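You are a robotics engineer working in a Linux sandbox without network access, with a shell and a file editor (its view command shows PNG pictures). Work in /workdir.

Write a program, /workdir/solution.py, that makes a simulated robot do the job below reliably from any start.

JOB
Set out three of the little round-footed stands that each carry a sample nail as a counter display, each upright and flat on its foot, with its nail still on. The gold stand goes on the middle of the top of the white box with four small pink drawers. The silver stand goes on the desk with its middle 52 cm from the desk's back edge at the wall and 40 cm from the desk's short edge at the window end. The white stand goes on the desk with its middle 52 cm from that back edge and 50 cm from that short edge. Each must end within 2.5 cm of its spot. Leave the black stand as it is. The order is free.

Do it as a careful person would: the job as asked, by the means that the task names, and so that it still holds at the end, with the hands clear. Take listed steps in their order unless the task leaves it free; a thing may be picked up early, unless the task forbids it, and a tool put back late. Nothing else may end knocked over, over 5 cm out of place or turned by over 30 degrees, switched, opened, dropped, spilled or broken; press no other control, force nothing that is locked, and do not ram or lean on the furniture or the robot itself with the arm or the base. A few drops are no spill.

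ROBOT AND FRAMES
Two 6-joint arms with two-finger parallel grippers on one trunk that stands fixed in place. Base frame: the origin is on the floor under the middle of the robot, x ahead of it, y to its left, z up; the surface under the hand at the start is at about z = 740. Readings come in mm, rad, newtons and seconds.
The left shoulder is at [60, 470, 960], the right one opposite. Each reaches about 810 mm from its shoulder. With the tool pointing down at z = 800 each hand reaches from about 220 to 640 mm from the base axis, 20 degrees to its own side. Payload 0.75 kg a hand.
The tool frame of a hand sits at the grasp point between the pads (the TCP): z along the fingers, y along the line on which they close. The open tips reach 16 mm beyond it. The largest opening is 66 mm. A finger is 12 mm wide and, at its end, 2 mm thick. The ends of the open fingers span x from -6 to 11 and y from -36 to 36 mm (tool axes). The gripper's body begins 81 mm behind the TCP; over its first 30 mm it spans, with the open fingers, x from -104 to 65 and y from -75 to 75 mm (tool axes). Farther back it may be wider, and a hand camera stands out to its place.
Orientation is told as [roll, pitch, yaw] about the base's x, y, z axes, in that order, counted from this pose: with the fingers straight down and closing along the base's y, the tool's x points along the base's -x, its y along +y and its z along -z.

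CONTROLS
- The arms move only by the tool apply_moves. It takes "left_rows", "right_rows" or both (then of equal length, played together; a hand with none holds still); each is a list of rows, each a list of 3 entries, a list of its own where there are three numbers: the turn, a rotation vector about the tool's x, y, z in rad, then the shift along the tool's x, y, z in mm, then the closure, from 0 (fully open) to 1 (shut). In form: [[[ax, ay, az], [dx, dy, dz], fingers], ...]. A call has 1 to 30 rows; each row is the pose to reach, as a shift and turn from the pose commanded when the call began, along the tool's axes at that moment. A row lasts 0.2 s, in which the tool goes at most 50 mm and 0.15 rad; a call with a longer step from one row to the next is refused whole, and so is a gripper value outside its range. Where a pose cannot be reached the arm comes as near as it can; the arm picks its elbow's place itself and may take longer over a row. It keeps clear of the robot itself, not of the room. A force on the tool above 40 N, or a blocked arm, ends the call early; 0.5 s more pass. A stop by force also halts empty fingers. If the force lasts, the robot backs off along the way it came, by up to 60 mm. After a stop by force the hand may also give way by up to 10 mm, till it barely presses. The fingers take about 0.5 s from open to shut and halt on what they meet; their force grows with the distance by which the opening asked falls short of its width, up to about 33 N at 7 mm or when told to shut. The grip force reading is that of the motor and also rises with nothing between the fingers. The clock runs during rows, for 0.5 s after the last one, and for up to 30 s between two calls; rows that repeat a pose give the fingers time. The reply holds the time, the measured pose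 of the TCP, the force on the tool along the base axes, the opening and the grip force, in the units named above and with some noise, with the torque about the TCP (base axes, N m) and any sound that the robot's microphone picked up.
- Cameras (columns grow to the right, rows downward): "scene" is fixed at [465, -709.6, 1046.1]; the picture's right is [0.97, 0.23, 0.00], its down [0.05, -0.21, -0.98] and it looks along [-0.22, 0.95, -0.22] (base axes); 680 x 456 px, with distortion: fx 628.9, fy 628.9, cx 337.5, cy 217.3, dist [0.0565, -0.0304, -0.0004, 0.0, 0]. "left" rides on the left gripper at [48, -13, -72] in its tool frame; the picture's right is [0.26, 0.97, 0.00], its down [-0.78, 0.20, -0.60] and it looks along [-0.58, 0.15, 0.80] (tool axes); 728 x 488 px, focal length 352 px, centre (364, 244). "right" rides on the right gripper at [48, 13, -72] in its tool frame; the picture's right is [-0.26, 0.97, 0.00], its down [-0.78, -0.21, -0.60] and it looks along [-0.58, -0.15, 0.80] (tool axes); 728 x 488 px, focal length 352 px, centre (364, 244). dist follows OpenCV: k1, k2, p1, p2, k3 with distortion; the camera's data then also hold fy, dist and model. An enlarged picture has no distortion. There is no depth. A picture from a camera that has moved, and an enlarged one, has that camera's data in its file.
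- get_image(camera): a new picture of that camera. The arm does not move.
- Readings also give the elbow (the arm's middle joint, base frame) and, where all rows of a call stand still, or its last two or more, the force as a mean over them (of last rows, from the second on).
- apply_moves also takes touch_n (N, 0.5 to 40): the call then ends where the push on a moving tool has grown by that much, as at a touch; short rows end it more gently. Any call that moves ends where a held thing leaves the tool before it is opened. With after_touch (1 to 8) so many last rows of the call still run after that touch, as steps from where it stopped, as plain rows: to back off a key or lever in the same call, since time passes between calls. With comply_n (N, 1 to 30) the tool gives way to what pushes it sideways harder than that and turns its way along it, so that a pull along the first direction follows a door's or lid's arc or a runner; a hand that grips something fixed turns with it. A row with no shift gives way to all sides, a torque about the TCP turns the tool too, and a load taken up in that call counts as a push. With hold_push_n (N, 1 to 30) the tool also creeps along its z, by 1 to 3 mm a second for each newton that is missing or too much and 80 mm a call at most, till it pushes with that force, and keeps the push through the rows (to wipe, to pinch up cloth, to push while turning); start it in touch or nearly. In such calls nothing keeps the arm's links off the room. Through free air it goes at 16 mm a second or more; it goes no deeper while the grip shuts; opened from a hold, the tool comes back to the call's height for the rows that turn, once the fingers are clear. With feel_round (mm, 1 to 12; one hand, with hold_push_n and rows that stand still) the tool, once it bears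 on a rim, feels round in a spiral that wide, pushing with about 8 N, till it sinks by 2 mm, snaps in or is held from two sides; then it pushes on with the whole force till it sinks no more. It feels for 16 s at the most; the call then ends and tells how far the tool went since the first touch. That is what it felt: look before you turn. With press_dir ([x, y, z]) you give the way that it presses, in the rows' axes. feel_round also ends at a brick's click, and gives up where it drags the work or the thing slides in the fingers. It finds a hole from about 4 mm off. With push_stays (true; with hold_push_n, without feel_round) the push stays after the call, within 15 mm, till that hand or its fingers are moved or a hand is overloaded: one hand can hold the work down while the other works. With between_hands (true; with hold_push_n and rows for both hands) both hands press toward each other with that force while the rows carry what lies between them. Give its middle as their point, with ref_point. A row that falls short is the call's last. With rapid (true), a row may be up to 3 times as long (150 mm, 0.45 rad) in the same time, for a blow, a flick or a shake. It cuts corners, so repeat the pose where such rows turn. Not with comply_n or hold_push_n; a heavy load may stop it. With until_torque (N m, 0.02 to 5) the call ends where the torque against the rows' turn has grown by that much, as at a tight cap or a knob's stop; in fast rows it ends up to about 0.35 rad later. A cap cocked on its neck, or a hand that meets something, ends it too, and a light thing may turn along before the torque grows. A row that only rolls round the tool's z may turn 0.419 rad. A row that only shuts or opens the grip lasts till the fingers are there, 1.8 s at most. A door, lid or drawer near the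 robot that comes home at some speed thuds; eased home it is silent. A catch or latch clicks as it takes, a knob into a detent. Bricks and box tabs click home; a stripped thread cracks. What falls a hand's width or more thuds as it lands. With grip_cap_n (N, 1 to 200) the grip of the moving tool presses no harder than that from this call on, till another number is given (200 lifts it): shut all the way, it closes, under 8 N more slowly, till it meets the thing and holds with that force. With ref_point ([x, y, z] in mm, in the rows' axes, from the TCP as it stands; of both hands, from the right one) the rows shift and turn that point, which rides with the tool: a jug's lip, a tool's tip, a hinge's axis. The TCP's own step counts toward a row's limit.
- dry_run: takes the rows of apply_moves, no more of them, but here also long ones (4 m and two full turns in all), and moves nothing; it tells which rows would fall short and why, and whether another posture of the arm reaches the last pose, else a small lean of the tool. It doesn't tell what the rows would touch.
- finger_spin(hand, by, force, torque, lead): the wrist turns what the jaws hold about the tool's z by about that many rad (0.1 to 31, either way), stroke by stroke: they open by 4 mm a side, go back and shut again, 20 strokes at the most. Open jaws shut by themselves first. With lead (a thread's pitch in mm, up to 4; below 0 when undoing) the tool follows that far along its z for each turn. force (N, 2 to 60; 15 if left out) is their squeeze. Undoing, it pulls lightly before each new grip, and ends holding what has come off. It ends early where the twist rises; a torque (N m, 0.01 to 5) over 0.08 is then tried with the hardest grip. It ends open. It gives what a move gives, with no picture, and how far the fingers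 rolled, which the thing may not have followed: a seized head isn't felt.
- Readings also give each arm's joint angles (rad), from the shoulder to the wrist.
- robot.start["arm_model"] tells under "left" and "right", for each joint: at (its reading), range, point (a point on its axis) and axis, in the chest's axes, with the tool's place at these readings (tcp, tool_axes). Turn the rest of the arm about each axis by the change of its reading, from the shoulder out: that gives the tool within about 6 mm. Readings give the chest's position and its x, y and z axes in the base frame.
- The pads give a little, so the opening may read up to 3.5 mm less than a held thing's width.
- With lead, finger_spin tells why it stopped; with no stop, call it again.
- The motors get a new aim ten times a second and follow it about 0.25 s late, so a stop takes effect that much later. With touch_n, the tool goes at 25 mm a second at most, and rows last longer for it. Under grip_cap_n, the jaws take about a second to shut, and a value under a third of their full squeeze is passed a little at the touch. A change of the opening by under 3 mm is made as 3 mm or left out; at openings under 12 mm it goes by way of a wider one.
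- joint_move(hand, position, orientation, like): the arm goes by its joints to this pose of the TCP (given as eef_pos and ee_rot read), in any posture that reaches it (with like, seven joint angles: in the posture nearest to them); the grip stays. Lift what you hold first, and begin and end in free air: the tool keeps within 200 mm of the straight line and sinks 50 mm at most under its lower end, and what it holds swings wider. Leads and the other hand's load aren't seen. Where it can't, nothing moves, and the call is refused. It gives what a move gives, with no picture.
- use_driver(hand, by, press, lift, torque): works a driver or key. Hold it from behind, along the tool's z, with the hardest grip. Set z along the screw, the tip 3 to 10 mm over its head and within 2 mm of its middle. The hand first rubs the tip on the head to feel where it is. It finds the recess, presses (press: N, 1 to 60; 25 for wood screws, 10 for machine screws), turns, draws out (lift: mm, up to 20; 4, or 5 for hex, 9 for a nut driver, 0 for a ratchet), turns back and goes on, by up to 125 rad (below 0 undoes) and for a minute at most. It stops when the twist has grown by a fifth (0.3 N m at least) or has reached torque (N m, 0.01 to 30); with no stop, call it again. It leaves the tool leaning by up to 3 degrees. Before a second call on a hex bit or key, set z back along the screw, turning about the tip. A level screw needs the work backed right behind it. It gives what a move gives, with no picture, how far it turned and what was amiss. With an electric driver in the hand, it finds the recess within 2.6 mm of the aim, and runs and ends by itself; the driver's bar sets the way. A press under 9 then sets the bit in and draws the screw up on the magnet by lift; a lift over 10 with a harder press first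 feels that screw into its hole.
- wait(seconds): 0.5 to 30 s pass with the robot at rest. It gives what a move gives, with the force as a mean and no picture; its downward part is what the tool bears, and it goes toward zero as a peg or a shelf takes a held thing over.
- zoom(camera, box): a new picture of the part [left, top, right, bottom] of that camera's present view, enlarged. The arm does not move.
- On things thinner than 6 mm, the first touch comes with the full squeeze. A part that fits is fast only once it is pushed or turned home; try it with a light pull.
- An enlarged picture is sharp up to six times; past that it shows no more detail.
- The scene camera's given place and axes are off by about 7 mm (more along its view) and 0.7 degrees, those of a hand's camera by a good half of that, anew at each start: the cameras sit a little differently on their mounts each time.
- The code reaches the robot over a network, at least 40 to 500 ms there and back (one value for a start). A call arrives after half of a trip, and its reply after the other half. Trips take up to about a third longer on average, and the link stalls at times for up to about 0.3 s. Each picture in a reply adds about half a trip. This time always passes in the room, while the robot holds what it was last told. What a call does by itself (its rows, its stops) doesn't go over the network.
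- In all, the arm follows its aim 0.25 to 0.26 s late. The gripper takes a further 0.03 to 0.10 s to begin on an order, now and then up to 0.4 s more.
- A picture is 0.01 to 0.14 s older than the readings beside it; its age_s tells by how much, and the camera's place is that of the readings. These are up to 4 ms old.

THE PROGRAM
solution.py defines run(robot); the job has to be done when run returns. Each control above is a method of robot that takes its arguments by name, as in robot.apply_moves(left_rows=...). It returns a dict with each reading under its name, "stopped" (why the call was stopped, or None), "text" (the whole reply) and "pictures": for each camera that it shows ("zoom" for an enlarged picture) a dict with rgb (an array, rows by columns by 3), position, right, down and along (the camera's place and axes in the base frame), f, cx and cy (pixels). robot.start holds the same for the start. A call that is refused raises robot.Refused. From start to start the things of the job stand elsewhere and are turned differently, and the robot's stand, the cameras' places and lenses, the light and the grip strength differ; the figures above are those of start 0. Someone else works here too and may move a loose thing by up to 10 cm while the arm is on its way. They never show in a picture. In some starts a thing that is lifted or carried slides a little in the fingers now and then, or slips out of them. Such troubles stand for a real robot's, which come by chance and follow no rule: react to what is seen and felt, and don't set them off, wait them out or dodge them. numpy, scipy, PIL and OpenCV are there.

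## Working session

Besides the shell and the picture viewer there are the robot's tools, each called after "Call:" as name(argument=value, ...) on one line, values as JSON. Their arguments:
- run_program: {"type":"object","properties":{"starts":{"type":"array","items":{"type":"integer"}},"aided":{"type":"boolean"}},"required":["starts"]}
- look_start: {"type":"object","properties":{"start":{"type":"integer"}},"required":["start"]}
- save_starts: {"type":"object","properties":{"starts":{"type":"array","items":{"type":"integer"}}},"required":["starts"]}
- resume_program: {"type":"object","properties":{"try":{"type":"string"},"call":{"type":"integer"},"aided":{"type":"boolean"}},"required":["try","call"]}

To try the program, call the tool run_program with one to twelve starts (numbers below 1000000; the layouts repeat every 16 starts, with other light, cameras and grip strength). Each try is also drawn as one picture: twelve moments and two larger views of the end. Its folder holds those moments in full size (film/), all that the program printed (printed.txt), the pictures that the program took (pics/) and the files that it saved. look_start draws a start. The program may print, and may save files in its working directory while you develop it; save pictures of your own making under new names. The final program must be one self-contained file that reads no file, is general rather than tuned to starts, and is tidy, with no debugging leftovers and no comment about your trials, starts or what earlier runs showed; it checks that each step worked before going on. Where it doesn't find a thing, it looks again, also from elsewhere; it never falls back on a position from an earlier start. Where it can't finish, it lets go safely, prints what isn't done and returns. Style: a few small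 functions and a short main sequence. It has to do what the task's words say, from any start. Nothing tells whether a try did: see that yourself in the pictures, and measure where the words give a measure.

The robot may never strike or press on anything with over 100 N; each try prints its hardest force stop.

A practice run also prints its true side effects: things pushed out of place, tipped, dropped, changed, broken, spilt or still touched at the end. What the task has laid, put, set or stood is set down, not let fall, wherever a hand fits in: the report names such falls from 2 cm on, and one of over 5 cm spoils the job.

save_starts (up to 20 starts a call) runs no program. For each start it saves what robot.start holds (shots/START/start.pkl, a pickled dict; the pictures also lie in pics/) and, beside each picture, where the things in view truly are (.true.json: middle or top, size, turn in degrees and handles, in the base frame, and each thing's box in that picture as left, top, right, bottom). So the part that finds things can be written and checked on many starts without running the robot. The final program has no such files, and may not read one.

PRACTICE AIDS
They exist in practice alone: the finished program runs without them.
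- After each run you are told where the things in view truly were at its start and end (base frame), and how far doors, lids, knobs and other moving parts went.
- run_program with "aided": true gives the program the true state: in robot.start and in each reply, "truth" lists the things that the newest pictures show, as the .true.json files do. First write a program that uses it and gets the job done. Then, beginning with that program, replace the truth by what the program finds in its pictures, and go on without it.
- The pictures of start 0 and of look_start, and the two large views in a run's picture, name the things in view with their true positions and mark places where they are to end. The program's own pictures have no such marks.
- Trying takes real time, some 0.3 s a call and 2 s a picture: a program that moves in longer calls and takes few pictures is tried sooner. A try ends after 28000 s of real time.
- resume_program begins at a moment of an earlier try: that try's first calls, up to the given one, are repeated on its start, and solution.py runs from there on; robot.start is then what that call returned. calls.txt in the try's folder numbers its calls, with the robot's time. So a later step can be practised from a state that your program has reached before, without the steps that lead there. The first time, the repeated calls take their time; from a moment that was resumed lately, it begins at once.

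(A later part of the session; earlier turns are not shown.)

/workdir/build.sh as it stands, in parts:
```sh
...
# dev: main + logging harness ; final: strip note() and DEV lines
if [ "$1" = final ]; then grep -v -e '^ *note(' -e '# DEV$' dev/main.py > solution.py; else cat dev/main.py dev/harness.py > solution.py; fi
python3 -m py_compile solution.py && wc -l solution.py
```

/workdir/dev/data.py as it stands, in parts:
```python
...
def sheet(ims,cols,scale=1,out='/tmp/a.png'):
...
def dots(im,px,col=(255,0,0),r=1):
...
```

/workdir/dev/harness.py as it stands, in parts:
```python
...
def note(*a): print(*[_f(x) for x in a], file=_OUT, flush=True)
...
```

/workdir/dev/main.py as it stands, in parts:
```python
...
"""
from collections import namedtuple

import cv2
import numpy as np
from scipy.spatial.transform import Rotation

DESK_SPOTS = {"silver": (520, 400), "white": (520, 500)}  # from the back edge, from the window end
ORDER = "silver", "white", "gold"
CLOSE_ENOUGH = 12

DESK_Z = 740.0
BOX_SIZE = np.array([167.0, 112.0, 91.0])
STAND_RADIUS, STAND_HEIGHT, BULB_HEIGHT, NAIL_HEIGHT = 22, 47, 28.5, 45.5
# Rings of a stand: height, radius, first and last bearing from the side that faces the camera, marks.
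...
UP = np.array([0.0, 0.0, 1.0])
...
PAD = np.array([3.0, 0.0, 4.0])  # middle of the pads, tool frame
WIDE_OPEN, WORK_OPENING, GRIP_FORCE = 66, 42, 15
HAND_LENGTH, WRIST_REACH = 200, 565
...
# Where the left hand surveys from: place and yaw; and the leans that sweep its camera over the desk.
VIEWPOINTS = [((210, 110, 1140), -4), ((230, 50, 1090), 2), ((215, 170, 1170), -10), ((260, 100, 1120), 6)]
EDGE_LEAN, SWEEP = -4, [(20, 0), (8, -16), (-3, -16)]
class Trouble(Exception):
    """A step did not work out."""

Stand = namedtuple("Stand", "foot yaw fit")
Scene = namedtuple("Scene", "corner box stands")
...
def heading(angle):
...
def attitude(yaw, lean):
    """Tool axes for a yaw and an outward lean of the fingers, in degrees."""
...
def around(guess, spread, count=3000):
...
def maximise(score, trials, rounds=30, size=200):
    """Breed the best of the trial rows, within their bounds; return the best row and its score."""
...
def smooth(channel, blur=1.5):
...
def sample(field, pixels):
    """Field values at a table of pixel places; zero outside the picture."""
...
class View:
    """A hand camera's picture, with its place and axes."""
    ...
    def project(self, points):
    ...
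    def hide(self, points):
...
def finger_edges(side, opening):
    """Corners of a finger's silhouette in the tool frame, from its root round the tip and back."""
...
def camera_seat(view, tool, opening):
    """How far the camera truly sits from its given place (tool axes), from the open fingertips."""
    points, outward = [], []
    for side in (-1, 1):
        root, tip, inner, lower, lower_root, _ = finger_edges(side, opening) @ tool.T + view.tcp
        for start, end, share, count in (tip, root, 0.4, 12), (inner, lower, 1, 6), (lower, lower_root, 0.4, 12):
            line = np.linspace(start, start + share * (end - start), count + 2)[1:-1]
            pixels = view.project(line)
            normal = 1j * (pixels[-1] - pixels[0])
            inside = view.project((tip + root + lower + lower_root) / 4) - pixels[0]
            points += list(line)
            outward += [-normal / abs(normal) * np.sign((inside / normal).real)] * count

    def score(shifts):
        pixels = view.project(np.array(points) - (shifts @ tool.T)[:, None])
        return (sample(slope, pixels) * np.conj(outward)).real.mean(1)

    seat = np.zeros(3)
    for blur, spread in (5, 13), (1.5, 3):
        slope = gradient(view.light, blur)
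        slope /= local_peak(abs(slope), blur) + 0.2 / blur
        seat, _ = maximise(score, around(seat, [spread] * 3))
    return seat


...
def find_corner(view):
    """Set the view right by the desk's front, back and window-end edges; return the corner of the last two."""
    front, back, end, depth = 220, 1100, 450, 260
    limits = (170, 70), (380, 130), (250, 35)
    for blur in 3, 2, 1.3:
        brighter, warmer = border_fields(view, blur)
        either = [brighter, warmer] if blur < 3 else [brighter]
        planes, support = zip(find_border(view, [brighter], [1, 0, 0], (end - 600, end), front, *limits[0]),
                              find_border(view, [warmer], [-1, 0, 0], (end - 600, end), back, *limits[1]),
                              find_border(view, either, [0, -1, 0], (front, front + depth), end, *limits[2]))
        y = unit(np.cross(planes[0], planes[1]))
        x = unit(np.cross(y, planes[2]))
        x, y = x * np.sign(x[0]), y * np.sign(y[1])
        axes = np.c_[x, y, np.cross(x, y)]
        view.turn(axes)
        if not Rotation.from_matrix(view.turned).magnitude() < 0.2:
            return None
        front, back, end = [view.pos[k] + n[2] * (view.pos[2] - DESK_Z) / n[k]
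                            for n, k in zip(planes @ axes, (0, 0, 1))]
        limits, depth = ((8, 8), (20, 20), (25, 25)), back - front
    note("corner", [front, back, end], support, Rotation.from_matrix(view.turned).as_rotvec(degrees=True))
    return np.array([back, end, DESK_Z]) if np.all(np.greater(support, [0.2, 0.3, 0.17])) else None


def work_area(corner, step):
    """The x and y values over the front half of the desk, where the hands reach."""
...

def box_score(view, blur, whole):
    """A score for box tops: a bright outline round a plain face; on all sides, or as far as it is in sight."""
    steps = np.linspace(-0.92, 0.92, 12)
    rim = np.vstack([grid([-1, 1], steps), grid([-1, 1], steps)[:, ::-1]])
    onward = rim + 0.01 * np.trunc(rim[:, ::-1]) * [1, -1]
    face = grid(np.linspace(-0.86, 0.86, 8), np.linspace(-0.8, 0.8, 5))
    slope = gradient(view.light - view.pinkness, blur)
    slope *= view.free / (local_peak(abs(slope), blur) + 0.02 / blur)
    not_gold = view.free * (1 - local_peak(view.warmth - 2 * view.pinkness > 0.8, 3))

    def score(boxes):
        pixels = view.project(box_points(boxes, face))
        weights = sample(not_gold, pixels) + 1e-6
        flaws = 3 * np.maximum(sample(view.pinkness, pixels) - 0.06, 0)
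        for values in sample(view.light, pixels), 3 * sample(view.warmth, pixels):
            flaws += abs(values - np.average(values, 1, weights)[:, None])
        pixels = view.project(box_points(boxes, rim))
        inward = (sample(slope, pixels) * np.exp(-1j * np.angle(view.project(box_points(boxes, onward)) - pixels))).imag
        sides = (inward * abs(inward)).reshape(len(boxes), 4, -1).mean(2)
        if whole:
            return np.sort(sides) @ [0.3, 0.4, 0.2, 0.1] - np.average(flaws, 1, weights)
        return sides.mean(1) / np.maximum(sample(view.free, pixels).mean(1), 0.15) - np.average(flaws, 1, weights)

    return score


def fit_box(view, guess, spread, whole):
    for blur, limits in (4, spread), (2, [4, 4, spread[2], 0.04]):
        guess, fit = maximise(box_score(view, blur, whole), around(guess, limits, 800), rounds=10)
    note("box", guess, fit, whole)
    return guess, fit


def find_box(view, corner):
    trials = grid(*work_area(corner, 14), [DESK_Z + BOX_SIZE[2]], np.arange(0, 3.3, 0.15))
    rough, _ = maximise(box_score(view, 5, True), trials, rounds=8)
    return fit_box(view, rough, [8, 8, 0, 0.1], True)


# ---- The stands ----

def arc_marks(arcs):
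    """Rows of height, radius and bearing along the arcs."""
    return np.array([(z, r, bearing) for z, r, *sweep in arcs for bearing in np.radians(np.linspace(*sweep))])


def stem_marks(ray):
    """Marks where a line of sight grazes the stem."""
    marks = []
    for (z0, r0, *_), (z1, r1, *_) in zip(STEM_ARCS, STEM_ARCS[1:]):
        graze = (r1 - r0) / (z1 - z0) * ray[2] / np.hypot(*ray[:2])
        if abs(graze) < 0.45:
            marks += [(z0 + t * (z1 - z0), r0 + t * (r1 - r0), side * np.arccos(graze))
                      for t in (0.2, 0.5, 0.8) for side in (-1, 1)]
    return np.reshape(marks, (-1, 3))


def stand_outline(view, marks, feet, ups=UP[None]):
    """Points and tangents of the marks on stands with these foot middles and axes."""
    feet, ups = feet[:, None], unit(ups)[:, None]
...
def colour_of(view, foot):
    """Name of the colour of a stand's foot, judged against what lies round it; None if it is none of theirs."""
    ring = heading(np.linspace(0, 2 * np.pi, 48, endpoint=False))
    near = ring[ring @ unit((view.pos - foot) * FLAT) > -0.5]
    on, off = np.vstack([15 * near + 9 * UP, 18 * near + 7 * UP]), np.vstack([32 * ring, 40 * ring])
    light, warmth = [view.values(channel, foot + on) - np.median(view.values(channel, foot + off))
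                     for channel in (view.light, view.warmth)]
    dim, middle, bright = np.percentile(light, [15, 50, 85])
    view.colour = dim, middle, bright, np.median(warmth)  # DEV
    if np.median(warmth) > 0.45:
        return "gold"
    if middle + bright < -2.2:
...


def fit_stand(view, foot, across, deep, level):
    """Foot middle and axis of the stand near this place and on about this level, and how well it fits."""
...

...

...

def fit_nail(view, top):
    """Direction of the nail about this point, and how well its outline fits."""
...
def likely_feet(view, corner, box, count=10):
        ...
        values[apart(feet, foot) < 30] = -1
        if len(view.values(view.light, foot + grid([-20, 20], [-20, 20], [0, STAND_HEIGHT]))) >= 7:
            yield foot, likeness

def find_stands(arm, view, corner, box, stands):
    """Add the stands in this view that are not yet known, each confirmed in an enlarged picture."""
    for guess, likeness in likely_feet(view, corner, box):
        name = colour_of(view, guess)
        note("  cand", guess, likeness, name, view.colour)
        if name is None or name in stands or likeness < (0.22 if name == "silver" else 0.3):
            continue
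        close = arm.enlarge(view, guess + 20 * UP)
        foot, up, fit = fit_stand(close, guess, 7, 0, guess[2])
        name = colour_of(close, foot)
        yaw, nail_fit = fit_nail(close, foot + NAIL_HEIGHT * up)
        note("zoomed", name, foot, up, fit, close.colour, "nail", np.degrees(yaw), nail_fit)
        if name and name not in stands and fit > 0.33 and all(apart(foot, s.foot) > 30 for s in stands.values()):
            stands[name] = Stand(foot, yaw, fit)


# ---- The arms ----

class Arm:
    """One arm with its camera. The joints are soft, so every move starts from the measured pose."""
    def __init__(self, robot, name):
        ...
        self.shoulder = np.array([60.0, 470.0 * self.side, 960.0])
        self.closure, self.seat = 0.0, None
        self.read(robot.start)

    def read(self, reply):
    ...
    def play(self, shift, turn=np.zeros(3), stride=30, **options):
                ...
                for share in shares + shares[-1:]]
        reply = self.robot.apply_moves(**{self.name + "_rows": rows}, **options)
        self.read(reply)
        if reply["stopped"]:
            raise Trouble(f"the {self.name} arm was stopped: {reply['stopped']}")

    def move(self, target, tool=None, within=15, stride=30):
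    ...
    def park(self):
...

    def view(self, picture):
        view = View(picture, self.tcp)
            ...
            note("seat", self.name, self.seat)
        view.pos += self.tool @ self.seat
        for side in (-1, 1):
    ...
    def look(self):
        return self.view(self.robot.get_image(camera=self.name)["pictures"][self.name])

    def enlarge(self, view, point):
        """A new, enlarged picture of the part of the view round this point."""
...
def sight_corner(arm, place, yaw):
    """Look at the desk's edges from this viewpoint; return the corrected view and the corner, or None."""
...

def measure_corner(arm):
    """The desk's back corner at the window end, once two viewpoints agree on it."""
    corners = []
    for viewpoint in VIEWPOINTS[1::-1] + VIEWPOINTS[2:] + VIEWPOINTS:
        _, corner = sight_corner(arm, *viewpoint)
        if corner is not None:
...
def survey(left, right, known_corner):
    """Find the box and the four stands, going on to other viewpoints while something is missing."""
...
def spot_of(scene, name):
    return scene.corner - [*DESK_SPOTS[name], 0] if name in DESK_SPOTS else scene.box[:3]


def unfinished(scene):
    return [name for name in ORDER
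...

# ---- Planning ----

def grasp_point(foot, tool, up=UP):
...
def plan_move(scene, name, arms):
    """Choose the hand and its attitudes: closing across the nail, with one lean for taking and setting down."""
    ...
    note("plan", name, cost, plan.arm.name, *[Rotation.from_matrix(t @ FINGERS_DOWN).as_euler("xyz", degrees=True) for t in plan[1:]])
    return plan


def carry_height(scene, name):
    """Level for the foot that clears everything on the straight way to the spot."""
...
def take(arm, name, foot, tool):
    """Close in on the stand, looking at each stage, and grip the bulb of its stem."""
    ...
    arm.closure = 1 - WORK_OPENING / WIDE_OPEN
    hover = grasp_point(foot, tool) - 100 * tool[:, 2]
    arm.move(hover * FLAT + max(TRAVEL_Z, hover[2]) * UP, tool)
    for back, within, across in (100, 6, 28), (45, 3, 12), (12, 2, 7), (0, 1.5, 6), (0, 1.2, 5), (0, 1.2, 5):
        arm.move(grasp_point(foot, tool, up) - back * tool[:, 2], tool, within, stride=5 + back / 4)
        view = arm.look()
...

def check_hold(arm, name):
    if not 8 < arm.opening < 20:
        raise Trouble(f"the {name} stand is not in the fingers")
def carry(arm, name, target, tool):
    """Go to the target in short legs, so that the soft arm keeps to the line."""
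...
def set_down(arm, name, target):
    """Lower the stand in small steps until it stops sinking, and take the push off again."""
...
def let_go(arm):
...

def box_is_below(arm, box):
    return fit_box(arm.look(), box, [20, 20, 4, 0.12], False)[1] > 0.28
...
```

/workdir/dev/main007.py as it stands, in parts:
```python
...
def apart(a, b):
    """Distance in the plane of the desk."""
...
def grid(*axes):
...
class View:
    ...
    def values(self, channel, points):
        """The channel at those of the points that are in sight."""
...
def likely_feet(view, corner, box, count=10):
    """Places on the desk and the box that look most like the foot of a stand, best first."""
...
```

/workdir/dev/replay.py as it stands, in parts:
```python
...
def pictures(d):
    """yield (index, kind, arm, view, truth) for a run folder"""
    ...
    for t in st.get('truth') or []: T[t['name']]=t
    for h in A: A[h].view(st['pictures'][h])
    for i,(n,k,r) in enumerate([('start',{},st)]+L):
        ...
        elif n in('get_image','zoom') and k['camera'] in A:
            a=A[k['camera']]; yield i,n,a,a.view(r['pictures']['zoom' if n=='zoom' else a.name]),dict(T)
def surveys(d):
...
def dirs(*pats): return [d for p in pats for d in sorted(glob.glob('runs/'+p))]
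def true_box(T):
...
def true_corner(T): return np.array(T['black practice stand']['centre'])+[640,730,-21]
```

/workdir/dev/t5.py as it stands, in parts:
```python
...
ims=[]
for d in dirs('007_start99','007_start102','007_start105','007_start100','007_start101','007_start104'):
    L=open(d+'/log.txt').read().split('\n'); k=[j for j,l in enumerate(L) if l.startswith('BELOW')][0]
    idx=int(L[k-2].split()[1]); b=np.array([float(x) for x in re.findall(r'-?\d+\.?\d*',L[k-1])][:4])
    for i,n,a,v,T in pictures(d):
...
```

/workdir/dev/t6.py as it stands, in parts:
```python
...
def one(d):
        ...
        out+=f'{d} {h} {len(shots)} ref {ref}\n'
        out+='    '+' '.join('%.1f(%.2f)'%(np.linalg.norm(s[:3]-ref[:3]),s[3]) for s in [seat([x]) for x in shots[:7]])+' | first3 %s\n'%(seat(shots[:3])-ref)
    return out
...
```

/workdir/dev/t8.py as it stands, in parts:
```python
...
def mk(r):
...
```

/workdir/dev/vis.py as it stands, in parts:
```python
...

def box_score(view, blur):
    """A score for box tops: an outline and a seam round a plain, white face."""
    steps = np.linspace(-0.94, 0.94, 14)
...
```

View /tmp/a.png

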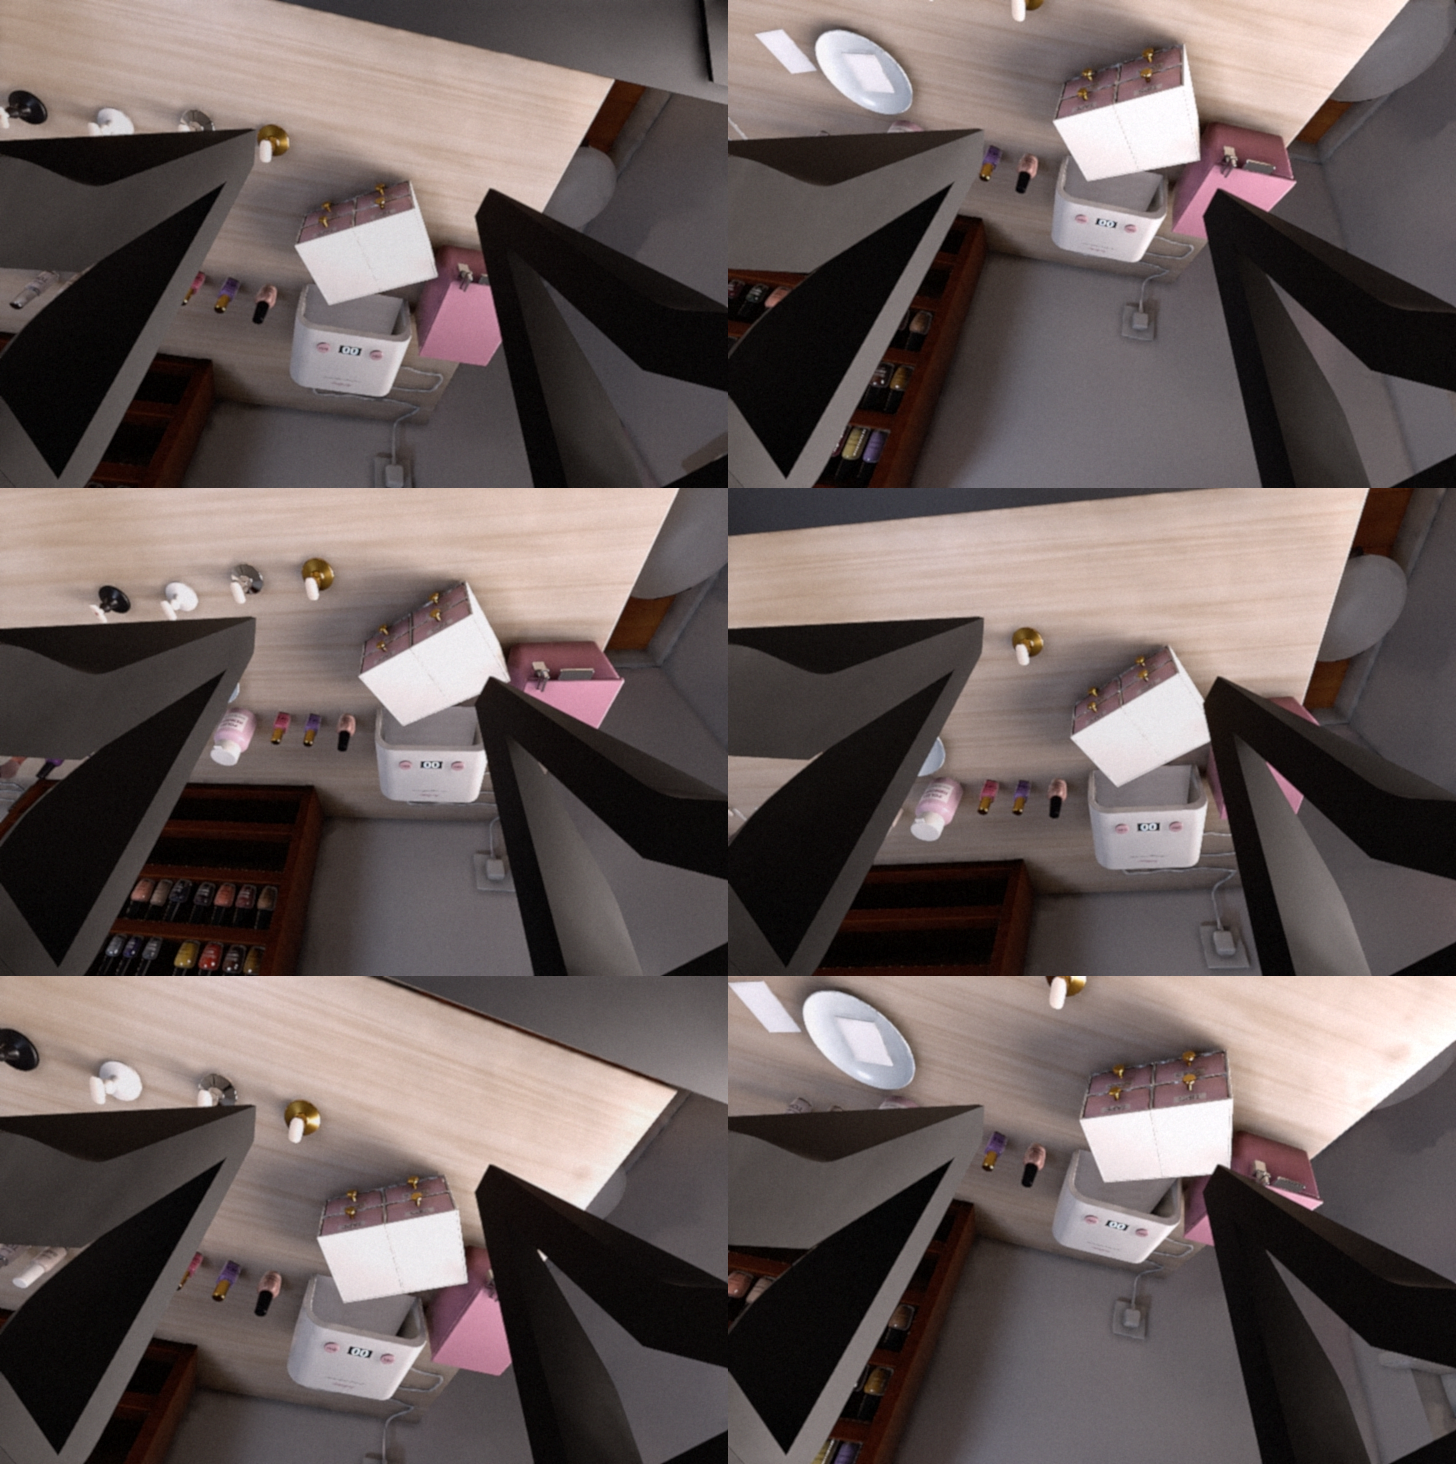

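```bash
cd /workdir && sed -n '/^touch/,/^SCENE/p' runs/007_start108/log.txt | sed '/^SCENE/q' | grep -v -e "  mv" -e "  pic" | sed -n '14,34p' | cut -c1-150
cat > dev/t11.py <<'E'
from t8 import mk,M,np,pickle,true_box,true_corner,sheet,dots
import multiprocessing as mp
S=pickle.load(open('/tmp/surv007.pkl','rb'))
def one(s):
    v=mk(s); T=s['T']; out=[]
    if 'nail art organiser' not in T: return out
    C=list(M.likely_feet(v,true_corner(T),true_box(T)))
    for n in 'gold','silver','white','black':
        c=np.array(T[n+' practice stand']['centre'])-[0,0,21]
        if len(v.values(v.light,c+M.grid([-36,36],[-36,36],[0,47])))==8:
            k=[(j,l) for j,(f,l) in enumerate(C) if M.apart(f,c)<32]
            out.append((s['d'],s['i'],n,k[0] if k else (99,0)))
    return out
with mp.Pool(2) as p: O=sum(p.map(one,S),[])
for n in 'gold','silver','white','black':
    a=np.array([o[3] for o in O if o[2]==n]); print(n,len(a),np.bincount(np.minimum(a[:,0],10).astype(int)),np.percentile(a[:,1],[0,2,10,50]))
print([o for o in O if o[3][1]<0.22])
E
time python3 dev/t11.py
```

```text
align [ 0.10 -0.00  0.20] 0.42
box [448.6 154.5 831.0   2.1] 0.32 1.00
  cand [ 366.0 -306.0  740.0] 0.41 black [-1.70 -1.58 -1.29 -0.09]
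zoomed black [ 365.2 -306.9  740.0] [0.04 0.01 1.00] 0.44 [-1.82 -1.59 -1.28 -0.13] nail 12.2 0.47
  cand [345.0   6.0 740.0] 0.40 gold [-1.02 -0.72 -0.02  0.82]
zoomed gold [346.0   4.8 740.0] [-0.02 -0.09  1.00] 0.48 [-1.01 -0.63 -0.15  0.90] nail 17.9 0.37
  cand [447.0   0.0 740.0] 0.29 silver [-0.30 -0.15  0.18 -0.07]
  cand [477.0 324.0 740.0] 0.28 None [-0.10  0.02  0.11  0.10]
  cand [477.0 375.0 740.0] 0.26 None [-0.13 -0.05  0.00  0.15]
  cand [399.0 378.0 740.0] 0.26 white [ 0.06  0.09  0.11 -0.02]
  cand [555.0  54.0 740.0] 0.25 None [-0.00  0.03  0.06  0.05]
align [ 0.01 -0.04  0.02] 0.50
box [447.3 155.8 831.0   2.1] 0.31 1.00
  cand [345.0   3.0 740.0] 0.39 gold [-1.00 -0.77 -0.21  0.82]
  cand [444.0  -6.0 740.0] 0.26 None [-0.33 -0.18 -0.03 -0.06]
  cand [516.0  84.0 740.0] 0.26 white [ 0.55  0.56  0.56 -0.07]
  cand [399.0 378.0 740.0] 0.25 white [ 0.04  0.07  0.10 -0.03]
  cand [354.0 378.0 740.0] 0.25 None [ 0.02  0.04  0.08 -0.01]
  cand [399.0 288.0 740.0] 0.23 None [-0.03 -0.00  0.01 -0.01]
  cand [468.0  36.0 740.0] 0.22 None [-0.21 -0.14 -0.07  0.02]
  cand [447.0  84.0 831.0] 0.22 white [ 0.57  0.58  0.59 -0.08]
gold 163 [80 50 30  3] [0.36 0.38 0.41 0.5 ]
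silver 161 [15 45 46 51  2  2] [0.22 0.27 0.3  0.37]
white 74 [50 17  7] [0.46 0.48 0.5  0.58]
black 33 [13 20] [0.49 0.5  0.52 0.56]
[]
real	0m44.888s
user	1m7.494s
sys	0m18.904s
```

```bash
cd /workdir && cat > dev/t12.py <<'E'
from replay import *
from main import *
rng=np.random.default_rng(1)
def view(place,yaw,lean,err):
    tool=err@attitude(yaw+rng.normal()*0.7,lean+rng.normal()*1.2); tcp=np.array(place,float)
    v=View(dict(rgb=np.zeros((488,728,3)),f=352*1.03,cx=364,cy=244,position=tcp+tool@[48,-13,-72],right=tool@[.26,.97,0],down=tool@[-.78,.2,-.6],along=tool@[-.58,.15,.8]),tcp)
    v.pos+=tool@seat
    for s in(-1,1): v.hide(finger_edges(s,66)@tool.T+tcp)
    return v
xs,ys=np.arange(200,600,40),np.arange(-400,250,60); F=grid(xs,ys,[740]); P=F[:,None]+grid([-20,20],[-20,20],[0,47])
for sw in SWEEP,[(20,0),(8,-16),(14,-22),(1,-22),(-7,-22)],[(20,0),(8,-16),(12,-32),(2,-32),(-8,-32)]:
  for vp in VIEWPOINTS[:1]:
    c=0
    for k in range(30):
        err=Rotation.from_rotvec(rng.normal(size=3)*2,degrees=True).as_matrix(); seat=rng.normal(size=3)*4
        V=[view(vp[0],vp[1]+t,l,err) for l,t in sw]
        c+=np.any([(sample(v.free,v.project(P))>0.99).sum(1)>=7 for v in V],0)
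    print(sw,vp,'\n',ys); print((c/3).astype(int).reshape(len(xs),-1))
E
python3 dev/t12.py
```

```text
[(20, 0), (8, -16), (-3, -16)] ((210, 110, 1140), -4) 
 [-400 -340 -280 -220 -160 -100  -40   20   80  140  200]
[[ 0  0  4  9  9  9  9  9  8  6  5]
 [ 0  1  8  9  9  9 10 10 10 10  9]
 [ 0  5  8  9  9  9  9 10 10 10 10]
 [ 1  5  6  6  6  7 10 10 10 10 10]
 [ 3  2  2  2  2  2 10 10 10 10 10]
 [ 0  0  1  3  5  7 10 10 10 10 10]
 [ 0  2  7  9  9 10 10 10 10 10 10]
 [ 0  6 10 10  9 10 10 10 10 10 10]
 [ 2  7  8  8  9 10 10 10 10 10 10]
 [ 4  6  6  7  9 10 10 10 10 10 10]]
[(20, 0), (8, -16), (14, -22), (1, -22), (-7, -22)] ((210, 110, 1140), -4) 
 [-400 -340 -280 -220 -160 -100  -40   20   80  140  200]
[[ 0  1  7  9  9 10 10 10 10  9  8]
 [ 0  4  9 10 10 10 10 10 10 10 10]
 [ 4  9  9  9 10 10 10 10 10 10 10]
 [ 6  7  8  8  8  9 10 10 10 10 10]
 [ 3  4  5  4  5  8 10 10 10 10 10]
 [ 1  1  3  5  7 10 10 10 10 10 10]
 [ 1  1  5  8  9 10 10 10 10 10 10]
 [ 0  3  9 10 10 10 10 10 10 10 10]
 [ 1  7  9  9 10 10 10 10 10 10 10]
 [ 2  8  9  9 10 10 10 10 10 10 10]]
[(20, 0), (8, -16), (12, -32), (2, -32), (-8, -32)] ((210, 110, 1140), -4) 
 [-400 -340 -280 -220 -160 -100  -40   20   80  140  200]
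[[ 2  8 10  9  9 10 10 10 10  9  7]
 [ 3  5  9 10 10  9 10 10 10 10 10]
 [ 0  4  9  9  9 10 10 10 10 10 10]
 [ 1  4  6  6  7  9 10 10 10 10 10]
 [ 0  1  1  2  5  9 10 10 10 10 10]
 [ 0  0  1  5  9 10 10 10 10 10 10]
 [ 0  1  6  9 10 10 10 10 10 10 10]
 [ 1  5  9 10 10 10 10 10 10 10 10]
 [ 4  7 10 10 10 10 10 10 10 10 10]
 [ 6 10 10 10 10 10 10 10 10 10 10]]
```

```bash
cd /workdir && sed -i '/^xs,ys=/,$d' dev/t12.py && cat >> dev/t12.py <<'E'
xs,ys=np.arange(200,600,40),np.arange(-340,250,60); F=grid(xs,ys,[740]); P=F[:,None]+np.vstack([grid([-16,16],[-16,16],[0]),grid([-12,12],[0],[47])])
opts=[(l,t) for t in(0,-16) for l in range(-8,30,2)]
C=[]
for k in range(30):
    err=Rotation.from_rotvec(rng.normal(size=3)*2,degrees=True).as_matrix(); seat=rng.normal(size=3)*4; vp=VIEWPOINTS[0]
    C.append([(sample(v.free,v.project(P))>0.99).all(1) for v in [view(vp[0],vp[1]+t,l,err) for l,t in opts]])
C=np.array(C)
for sw in SWEEP[:2]+[(-4,-16)],[(22,0),(14,-16),(6,-16),(22,-16),(-2,-16)],[(22,0),(12,0),(16,-16),(6,-16),(-4,-16)],[(24,0),(16,0),(8,0),(20,-16),(12,-16),(4,-16),(-4,-16)]:
    print(sw,'\n',ys); print((C[:,[opts.index(s) for s in sw]].any(1).sum(0)/3).astype(int).reshape(len(xs),-1))
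E
python3 dev/t12.py
```

```text
[(20, 0), (8, -16), (-4, -16)] 
 [-340 -280 -220 -160 -100  -40   20   80  140  200]
[[ 0  3  8  9 10 10  9  8  8  7]
 [ 0  6  9  9  8  8 10 10 10 10]
 [ 3  9  9  9 10 10 10 10 10 10]
 [ 4  6  6  6  7  9 10 10 10 10]
 [ 2  1  1  1  1  8 10 10 10 10]
 [ 1  1  2  3  6  9 10 10 10 10]
 [ 1  6  8  9 10 10 10 10 10 10]
 [ 3  9  9  9 10 10 10 10 10 10]
 [ 6  8  7  9  9 10 10 10 10 10]
 [ 5  5  6  8 10 10 10 10 10 10]]
[(22, 0), (14, -16), (6, -16), (22, -16), (-2, -16)] 
 [-340 -280 -220 -160 -100  -40   20   80  140  200]
[[ 0  3  9  9  9  8  8  7  6  5]
 [ 1  6  9  9  9 10 10 10 10  9]
 [ 2  9 10  9  9 10 10 10 10 10]
 [ 7 10 10 10 10 10 10 10 10 10]
 [ 9  9  9 10 10 10 10 10 10 10]
 [ 9  9  9  9  9 10 10 10 10 10]
 [ 7  8  9  9 10 10 10 10 10 10]
 [ 6  9  9  9 10 10 10 10 10 10]
 [ 7  8  8 10 10 10 10 10 10 10]
 [ 6  7  7  9  9 10 10 10 10 10]]
[(22, 0), (12, 0), (16, -16), (6, -16), (-4, -16)] 
 [-340 -280 -220 -160 -100  -40   20   80  140  200]
[[ 0  3  8  9 10 10  9  8  8  7]
 [ 1  6  9  9  9  9 10 10 10 10]
 [ 2  8  9  9  9 10 10 10 10 10]
 [ 7 10 10  9  9 10 10 10 10 10]
 [ 7  8  9  9 10 10 10 10 10 10]
 [ 5  7 10  9  9 10 10 10 10 10]
 [ 3  8  9  9 10 10 10 10 10 10]
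 [ 4  9  9 10 10 10 10 10 10 10]
 [ 7  8  8 10 10 10 10 10 10 10]
 [ 6  7  8  9 10 10 10 10 10 10]]
[(24, 0), (16, 0), (8, 0), (20, -16), (12, -16), (4, -16), (-4, -16)] 
 [-340 -280 -220 -160 -100  -40   20   80  140  200]
[[ 0  3  8  9 10 10  9  8  8  7]
 [ 0  6 10  9  9  9 10 10 10 10]
 [ 3  9  9 10 10 10 10 10 10 10]
 [ 7  9  9  9 10 10 10 10 10 10]
 [ 9  9 10 10 10 10 10 10 10 10]
 [ 8  9 10 10 10 10 10 10 10 10]
 [ 5  9  9  9 10 10 10 10 10 10]
 [ 5  9  9 10 10 10 10 10 10 10]
 [ 7 10  9 10 10 10 10 10 10 10]
 [ 8  7  8 10 10 10 10 10 10 10]]
```

```bash
cd /workdir && python3 - <<'E'
s=open('dev/main.py').read()
def rep(a,b):
    global s
    assert s.count(a)==1,(s.count(a),a); s=s.replace(a,b)
def between(a,b,new):
    global s
    i=s.index(a); j=s.index(b,i) if b else len(s); s=s[:i]+new+s[j:]
rep('CLOSE_ENOUGH = 12\n','CLOSE_ENOUGH = 11, 11, 14, 17, 17, 20  # for a stand that has been tried 0, 1, 2, ... times\n')
rep('DESK_Z = 740.0\n','DESK_Z = 740.0\nWALL_SHADOW = 5  # the wood\'s colour fades out this far short of the back edge\n')
rep('[(20, 0), (8, -16), (-3, -16)]','[(22, 0), (22, -16), (14, -16), (6, -16), (-3, -16)]')
rep('((260, 100, 1120), 6)]','((215, 60, 1130), -13)]')
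rep('"foot yaw fit"','"foot yaw"')
rep('''sits from its given place (tool axes), from the open fingertips."""''','''sits from its given place (tool axes), and how well the open fingers then fit."""''')
rep('''    for blur, spread in (5, 13), (1.5, 3):''','''    for blur, spread, count in (3, 16, 30000), (1.5, 2, 1000):''')
rep('''        seat, _ = maximise(score, around(seat, [spread] * 3))
    return seat
''','''        seat, fit = maximise(score, around(seat, [spread] * 3, count))
    return seat, fit
''')
rep('''np.array([back, end, DESK_Z]) if np.all(np.greater(support, [0.2, 0.3, 0.17])) else None''','''np.array([back, end, DESK_Z]) if np.all(np.greater(support, [0.17, 0.2, 0.14])) else None''')
rep('''    return scene.corner - [*DESK_SPOTS[name], 0] if''','''    return scene.corner + [WALL_SHADOW, 0, 0] - [*DESK_SPOTS[name], 0] if''')
# box
rep('''def box_score(view, blur, whole):
    """A score for box tops: a bright outline round a plain face; on all sides, or as far as it is in sight."""''','''def box_score(view, blur):
    """A score for box tops: a bright outline round a plain face."""''')
rep('''        if whole:
            return np.sort(sides) @ [0.3, 0.4, 0.2, 0.1] - np.average(flaws, 1, weights)
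        return sides.mean(1) / np.maximum(sample(view.free, pixels).mean(1), 0.15) - np.average(flaws, 1, weights)
''','''        return np.sort(sides) @ [0.3, 0.4, 0.2, 0.1] - np.average(flaws, 1, weights)
''')
between('def fit_box(','# ---- The stands','''def find_box(view, corner):
    trials = grid(*work_area(corner, 14), [DESK_Z + BOX_SIZE[2]], np.arange(0, 3.3, 0.15))
    box, fit = maximise(box_score(view, 5), trials, rounds=8)
    for blur, spread in (4, [8, 8, 0, 0.1]), (2, [4, 4, 0, 0.04]):
        box, fit = maximise(box_score(view, blur), around(box, spread, 800), rounds=10)
    note("box", box, fit)
    return box, fit


def near_arc(view, middle, radius, count):
    """Points on those two thirds of a level circle that face the camera."""
    x, y, _ = view.pos - middle
    return middle + radius * heading(np.arctan2(y, x) + np.linspace(-2, 2, count))


def edge_near(view, spot):
    """Whether the surface round the spot shows a step in shade, as at the edge of the box."""
    steps = []
    for channel in view.light, 3 * view.warmth:
        shades = median_filter(view.values(smooth(channel), near_arc(view, spot, 30, 120)), 21, mode="nearest")
        steps += list(abs(shades[4:] - shades[:-4]))
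    view.step = max(steps, default=0)  # DEV
    return max(steps, default=0) > 0.09


''')
between('    ring = heading(np.linspace(0, 2 * np.pi, 48, endpoint=False))\n    near =','def fit_stand','''    on, off = near_arc(view, foot + 9 * UP, 15, 31), foot + 36 * heading(np.linspace(0, 2 * np.pi, 60))
    light, warmth = [view.values(channel, on) - np.median(view.values(channel, off))
                     for channel in (smooth(view.light, 1), smooth(view.warmth, 1))]
    glitter = abs(np.diff(light, 2)).sum() / len(light)
    view.colour = np.median(light), np.median(warmth), 10 * glitter, np.percentile(light, 80)  # DEV
    if np.median(warmth) > 0.35:
        return "gold"
    if np.percentile(light, [50, 80]).mean() < -1.05:
        return "black"
    if glitter > 0.045:
        return "silver"
    return "white" if np.median(light) - 2 * np.median(warmth) > 0.04 else None


''')
rep('''        if len(view.values(view.light, foot + grid([-20, 20], [-20, 20], [0, STAND_HEIGHT]))) >= 7:''','''        if len(view.values(view.light, foot + grid([-18, 18], [-18, 18], [0, STAND_HEIGHT]))) >= 7:''')
between('def find_stands(','# ---- The arms','''def find_stands(arm, view, corner, box, stands):
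    """Add the stands in this view that are not yet known, if an enlarged picture shows them upright with a nail."""
    for guess, likeness in likely_feet(view, corner, box):
        note("  cand", guess, likeness, colour_of(view, guess), view.colour)
        if any(apart(guess, stand.foot) < 35 for stand in stands.values()):
            continue
        if likeness < (0.35 if "silver" in stands or colour_of(view, guess) is None else 0.24):
            continue
        close = arm.enlarge(view, guess + 20 * UP)
        foot, up, fit = fit_stand(close, guess, 7, 0, guess[2])
        yaw, nail_fit = fit_nail(close, foot + NAIL_HEIGHT * up)
        name = colour_of(close, foot)
        note("zoomed", name, foot, up, fit, close.colour, "nail", np.degrees(yaw), nail_fit)
        if name and min(fit, nail_fit) > 0.28 and fit + nail_fit > 0.72:
            stands.setdefault(name, Stand(foot, yaw))


''')
rep('''        self.closure, self.seat = 0.0, None
        self.read(robot.start)
''','''        self.closure, self.seat, self.seat_fit = 0.0, np.zeros(3), 0
        self.read(robot.start)
        self.calibrate(robot.start["pictures"][name])
''')
between('    def view(self, picture):','        view.pos += self.tool @ self.seat','''    def calibrate(self, picture):
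        """Keep the camera's seat from the picture that has shown the fingers best."""
        seat, fit = camera_seat(View(picture, self.tcp), self.tool, self.opening)
        if fit > self.seat_fit:
            self.seat, self.seat_fit = seat, fit
            note("seat", self.name, seat, fit)

    def view(self, picture):
        view = View(picture, self.tcp)
''')
rep('''        return self.view(self.robot.get_image(camera=self.name)["pictures"][self.name])
''','''        picture = self.robot.get_image(camera=self.name)["pictures"][self.name]
        if self.closure < 1:
            self.calibrate(picture)
        return self.view(picture)
''')
between('def unfinished(scene):','# ---- Planning','''def unfinished(scene, tries):
    return [name for name in ORDER if name not in scene.stands
            or apart(scene.stands[name].foot, spot_of(scene, name)) > CLOSE_ENOUGH[tries[name]]]


def next_stand(scene, tries):
    """Of the stands that are out of place, in sight and have a free spot: the one that was tried least."""
    ready = [name for name in unfinished(scene, tries)
             if name in scene.stands and tries[name] < len(CLOSE_ENOUGH) - 1
             and all(other == name or apart(stand.foot, spot_of(scene, name)) > 60
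                     for other, stand in scene.stands.items())]
    return min(ready, key=tries.get, default=None)


''')
rep('''    return plan

''','''    if cost > 250:
        raise Trouble(f"no hand has the reach and the room for the {name} stand")
    return plan

''')
rep('''WIDE_OPEN, WORK''','''APPROACH = np.array([-0.2, 0.0, 1.0])  # keeps a stand in the hand camera's sight, tool frame
WIDE_OPEN, WORK''')
rep('- 100 * tool[:, 2]','- 100 * tool @ APPROACH')
rep('- back * tool[:, 2], tool','- back * tool @ APPROACH, tool')
rep('''def check_hold(arm, name):
    if not 8 < arm.opening < 20:''','''def holds(arm):
    return 8 < arm.opening < 20


def check_hold(arm, name):
    if not holds(arm):''')
between('def box_is_below',None,'''def deliver(scene, name, plan):
    """Carry the held stand by the surveyed offset to its spot and set it down; failing that, put it back."""
    arm, foot, spot = plan.arm, scene.stands[name].foot, spot_of(scene, name)
    origin, origin_tool = arm.tcp, arm.tool
    drift, level = origin - grasp_point(foot, plan.pick), carry_height(scene, name)
    target = grasp_point(spot, plan.place) + drift
    note("hold", drift, level, spot)
    try:
        carry(arm, name, origin + (level - foot[2]) * UP, origin_tool)
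        arm.look()  # DEV
        carry(arm, name, target + (level - spot[2]) * UP, plan.place @ plan.pick.T @ origin_tool)
        view = arm.look(); edge_near(view, spot + drift); note("STEP", name, view.step, spot + drift)  # DEV
        if name not in DESK_SPOTS and edge_near(arm.look(), spot + drift):
            raise Trouble("the white box is not where it was")
        set_down(arm, name, target)
    except Trouble:
        if holds(arm):
            carry(arm, name, arm.tcp + (origin[2] + level - foot[2] - arm.tcp[2]) * UP, arm.tool)
            carry(arm, name, origin + (level - foot[2]) * UP, origin_tool)
            set_down(arm, name, origin)
        raise


def move_stand(scene, name, arms):
    plan = plan_move(scene, name, arms)
    for arm in arms:
        if arm is not plan.arm:
            arm.park()
    try:
        take(plan.arm, name, scene.stands[name].foot, plan.pick)
        deliver(scene, name, plan)
        plan.arm.look()  # DEV
    finally:
        let_go(plan.arm)
        plan.arm.look()  # DEV


@contextmanager
def attempt():
    """Report what goes wrong in a step, and go on after it."""
    try:
        yield
    except Trouble as trouble:
        note("TROUBLE", str(trouble))
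        print(f"Trouble: {trouble}.")


def run(robot):
    arms = Arm(robot, "left"), Arm(robot, "right")
    todo, tries = ORDER, dict.fromkeys(ORDER, 0)
    with attempt():
        corner = measure_corner(*arms)
        while True:
            scene = survey(*arms, corner)
            todo, name = unfinished(scene, tries), next_stand(scene, tries)
            note("SCENE", scene.corner, scene.box, *[f"{n} {s.foot.round()}" for n, s in scene.stands.items()], todo)
            if name is None:
                break
            tries[name] += 1
            with attempt():
                move_stand(scene, name, arms)
    for arm in arms:
        with attempt():
            arm.park()
    for name in todo:
        print(f"Not done: the {name} stand was not seen upright on its spot with its nail on.")
''')
rep('''def measure_corner(arm):
    """The desk's back corner at the window end, once two viewpoints agree on it."""
''','''def measure_corner(left, right):
    """The desk's back corner at the window end, once two viewpoints agree on it."""
    right.park()
''')
rep('''        _, corner = sight_corner(arm, *viewpoint)''','''        _, corner = sight_corner(left, *viewpoint)''')
rep('''        reply = self.robot.apply_moves(**{self.name + "_rows": rows}, **options)
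''','''        try:
            reply = self.robot.apply_moves(**{self.name + "_rows": rows}, **options)
        except self.robot.Refused as refusal:
            raise Trouble(f"a move of the {self.name} arm was refused: {refusal}") from refusal
''')
rep('from collections import namedtuple\n','from collections import namedtuple\nfrom contextlib import contextmanager\n')
rep('from scipy.spatial','from scipy.ndimage import median_filter\nfrom scipy.spatial')
open('dev/main.py','w').write(s)
E
sed -i "s/    for h in A: A\[h\].view(st\['pictures'\]\[h\])//; s/a=A\[k\['camera'\]\]; yield/a=A[k['camera']]; (n=='get_image' and a.seat_fit<0.5 and a.calibrate(r['pictures'][a.name])); yield/" dev/replay.py
cat > dev/t9.py <<'E'
from t8 import *
import re,time
D={}
for r in R:
    if r['fit']>0.33 and r['near'][0]<40:
        k=(r['near'][1],'zoom' if r['kind']=='zoom' else {28:'100',12:'45'}.get(r['across'],'near'))
        v=mk(r); n=M.colour_of(v,r['foot']); D.setdefault(k,[]).append([*v.colour,n==k[0]])
for k in sorted(D): a=np.array(D[k]); print(k,len(a),a.min(0),a.max(0))
for d in dirs('007*'):
    L=open(d+'/log.txt').read().split('\n'); ks=[j for j,l in enumerate(L) if l.startswith('BELOW')]
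    for k in ks:
        idx=int(L[k-2].split()[1]); h=[l for l in L[:k] if l.startswith('hold')][-1]; x=np.array([float(x) for x in re.findall(r'-?\d+\.?\d*',h)]); spot=x[:3]+x[4:]
        for i,n,a,v,T in pictures(d):
            if i==idx:
                o=[]
                for off in [0,0,0],[0,-20,0],[0,20,0],[0,-50,0],[0,-70,0],[0,50,0],[0,70,0]: M.edge_near(v,spot+off); o.append(v.step)
                print(d,np.array(o)); break
for d in dirs('007_start108','007_start104'):
    o=[];t=time.time()
    for i,n,a,v,T in pictures(d):
        if n=='get_image' and a.opening>35 and a.name=='left' and len(o)<14:
            v.pos-=a.tool@a.seat; s,f=M.camera_seat(v,a.tool,a.opening); o.append('%.1f(%.2f)'%(np.linalg.norm(s-a.seat),f)); seat=a.seat
    print(d,seat,*o)
E
python3 dev/t9.py
```

```text
('black', 'zoom') 46 [-1.85 -0.19  0.52 -1.71  1.  ] [-1.54 -0.09  1.77 -1.31  1.  ]
('gold', '100') 10 [-1.12  0.7   0.96  0.01  1.  ] [-0.44  0.93  1.46  0.57  1.  ]
('gold', '45') 10 [-1.12  0.69  1.13 -0.01  1.  ] [-0.51  0.94  2.11  0.4   1.  ]
('gold', 'near') 24 [-2.03  0.35  0.71 -1.42  1.  ] [-0.85  0.94  2.59  0.16  1.  ]
('gold', 'zoom') 65 [-1.23  0.71  0.42 -0.8   1.  ] [-0.44  1.08  1.37  0.22  1.  ]
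('silver', '100') 11 [-0.63 -0.12  2.45 -0.43  1.  ] [-0.11 -0.06  4.37  0.22  1.  ]
('silver', '45') 11 [-0.78 -0.14  3.12 -0.4   1.  ] [-0.23 -0.04  5.21  0.25  1.  ]
('silver', 'near') 23 [-1.76 -0.22  2.92 -0.38  1.  ] [-0.24 -0.08  8.61  0.27  1.  ]
('silver', 'zoom') 60 [-1.08 -0.12  1.23 -0.64  1.  ] [0.09 0.03 3.7  0.44 1.  ]
('white', '100') 23 [-0.1  -0.17  0.01  0.04  1.  ] [ 0.23 -0.06  0.17  0.38  1.  ]
('white', '45') 9 [ 0.12 -0.16  0.09  0.15  1.  ] [ 0.21 -0.07  0.19  0.4   1.  ]
('white', 'near') 19 [ 0.06 -0.18  0.19  0.24  1.  ] [ 0.36 -0.1   0.39  0.47  1.  ]
('white', 'zoom') 97 [ 0.06 -0.18  0.05  0.1   1.  ] [ 0.32 -0.01  0.22  0.34  1.  ]
runs/007_start100 [0.38 2.57 2.34 0.35 0.08 1.4  0.73]
runs/007_start101 [0.14 2.4  2.38 0.5  0.42 2.09 0.89]
runs/007_start102 [1.26 2.11 2.17 0.09 0.05 1.72 0.55]
runs/007_start104 [2.42 2.18 2.18 2.44 0.13 2.67 1.01]
runs/007_start105 [0.32 2.52 2.04 0.09 0.07 0.58 0.56]
runs/007_start108 [2.03 2.94 2.09 2.18 0.08 1.34 0.74]
runs/007_start108 [1.79 2.72 2.   2.7  0.06 2.6  1.14]
runs/007_start109 [1.75 2.48 2.49 2.6  0.08 2.8  1.41]
runs/007_start99 [2.97 2.36 2.31 3.16 0.3  1.2  0.33]
runs/007_start108 [-3.17 -1.1  -1.67] 0.0(0.57) 1.2(0.54) 0.5(0.55) 9.4(0.42) 0.9(0.56) 0.5(0.59) 0.3(0.58) 9.5(0.42) 0.3(0.57) 0.1(0.56) 0.3(0.59) 9.6(0.42) 0.6(0.57) 0.4(0.61)
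runs/007_start104 [ 0.47  0.2  -3.6 ] 0.7(0.66) 0.4(0.67) 0.6(0.65) 0.4(0.53) 0.2(0.62) 0.6(0.65) 0.6(0.65) 0.9(0.65) 0.5(0.65) 1.0(0.60) 1.0(0.66) 0.5(0.52) 0.3(0.62) 0.8(0.65)
```

```bash
cd /workdir && sed -i 's/if glitter > 0.045/if glitter > 0.06/' dev/main.py && cat > dev/t13.py <<'E'
from replay import *
import re
from main import UP,PAD,heading
H=[]
for d in dirs('007*'):
    L=open(d+'/log.txt').read().split('\n'); ks=[j for j,l in enumerate(L) if l.startswith('BELOW')]
    for k in ks:
        idx=int(L[k-2].split()[1]); h=[l for l in L[:k] if l.startswith('hold')][-1]; x=np.array([float(x) for x in re.findall(r'-?\d+\.?\d*',h)]); spot=x[:3]+x[4:]
        for i,n,a,v,T in pictures(d):
            if i==idx: H.append((d,v,a.tcp,a.tool,spot)); break
pickle.dump(H,open('/tmp/held.pkl','wb'))
ims=[]
for d,v,tcp,tool,spot in H:
    foot=tcp+tool@PAD-28.5*UP
    v.hide(foot+25*heading(np.linspace(0,6.28,20))+2*UP)
    im=np.uint8(v.rgb*(0.5+0.5*v.free[...,None])).copy()
    dots(im,v.project(M.near_arc(v,spot,30,60)),r=2); dots(im,v.project(M.near_arc(v,spot,42,60)),(0,255,0),r=2); dots(im,v.project(M.near_arc(v,spot+[0,-70,0],30,60)),(0,0,255),r=2); ims.append(im[:330])
sheet(ims,3,0.7)
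E
python3 dev/t13.py
```

```text
(no output)
```

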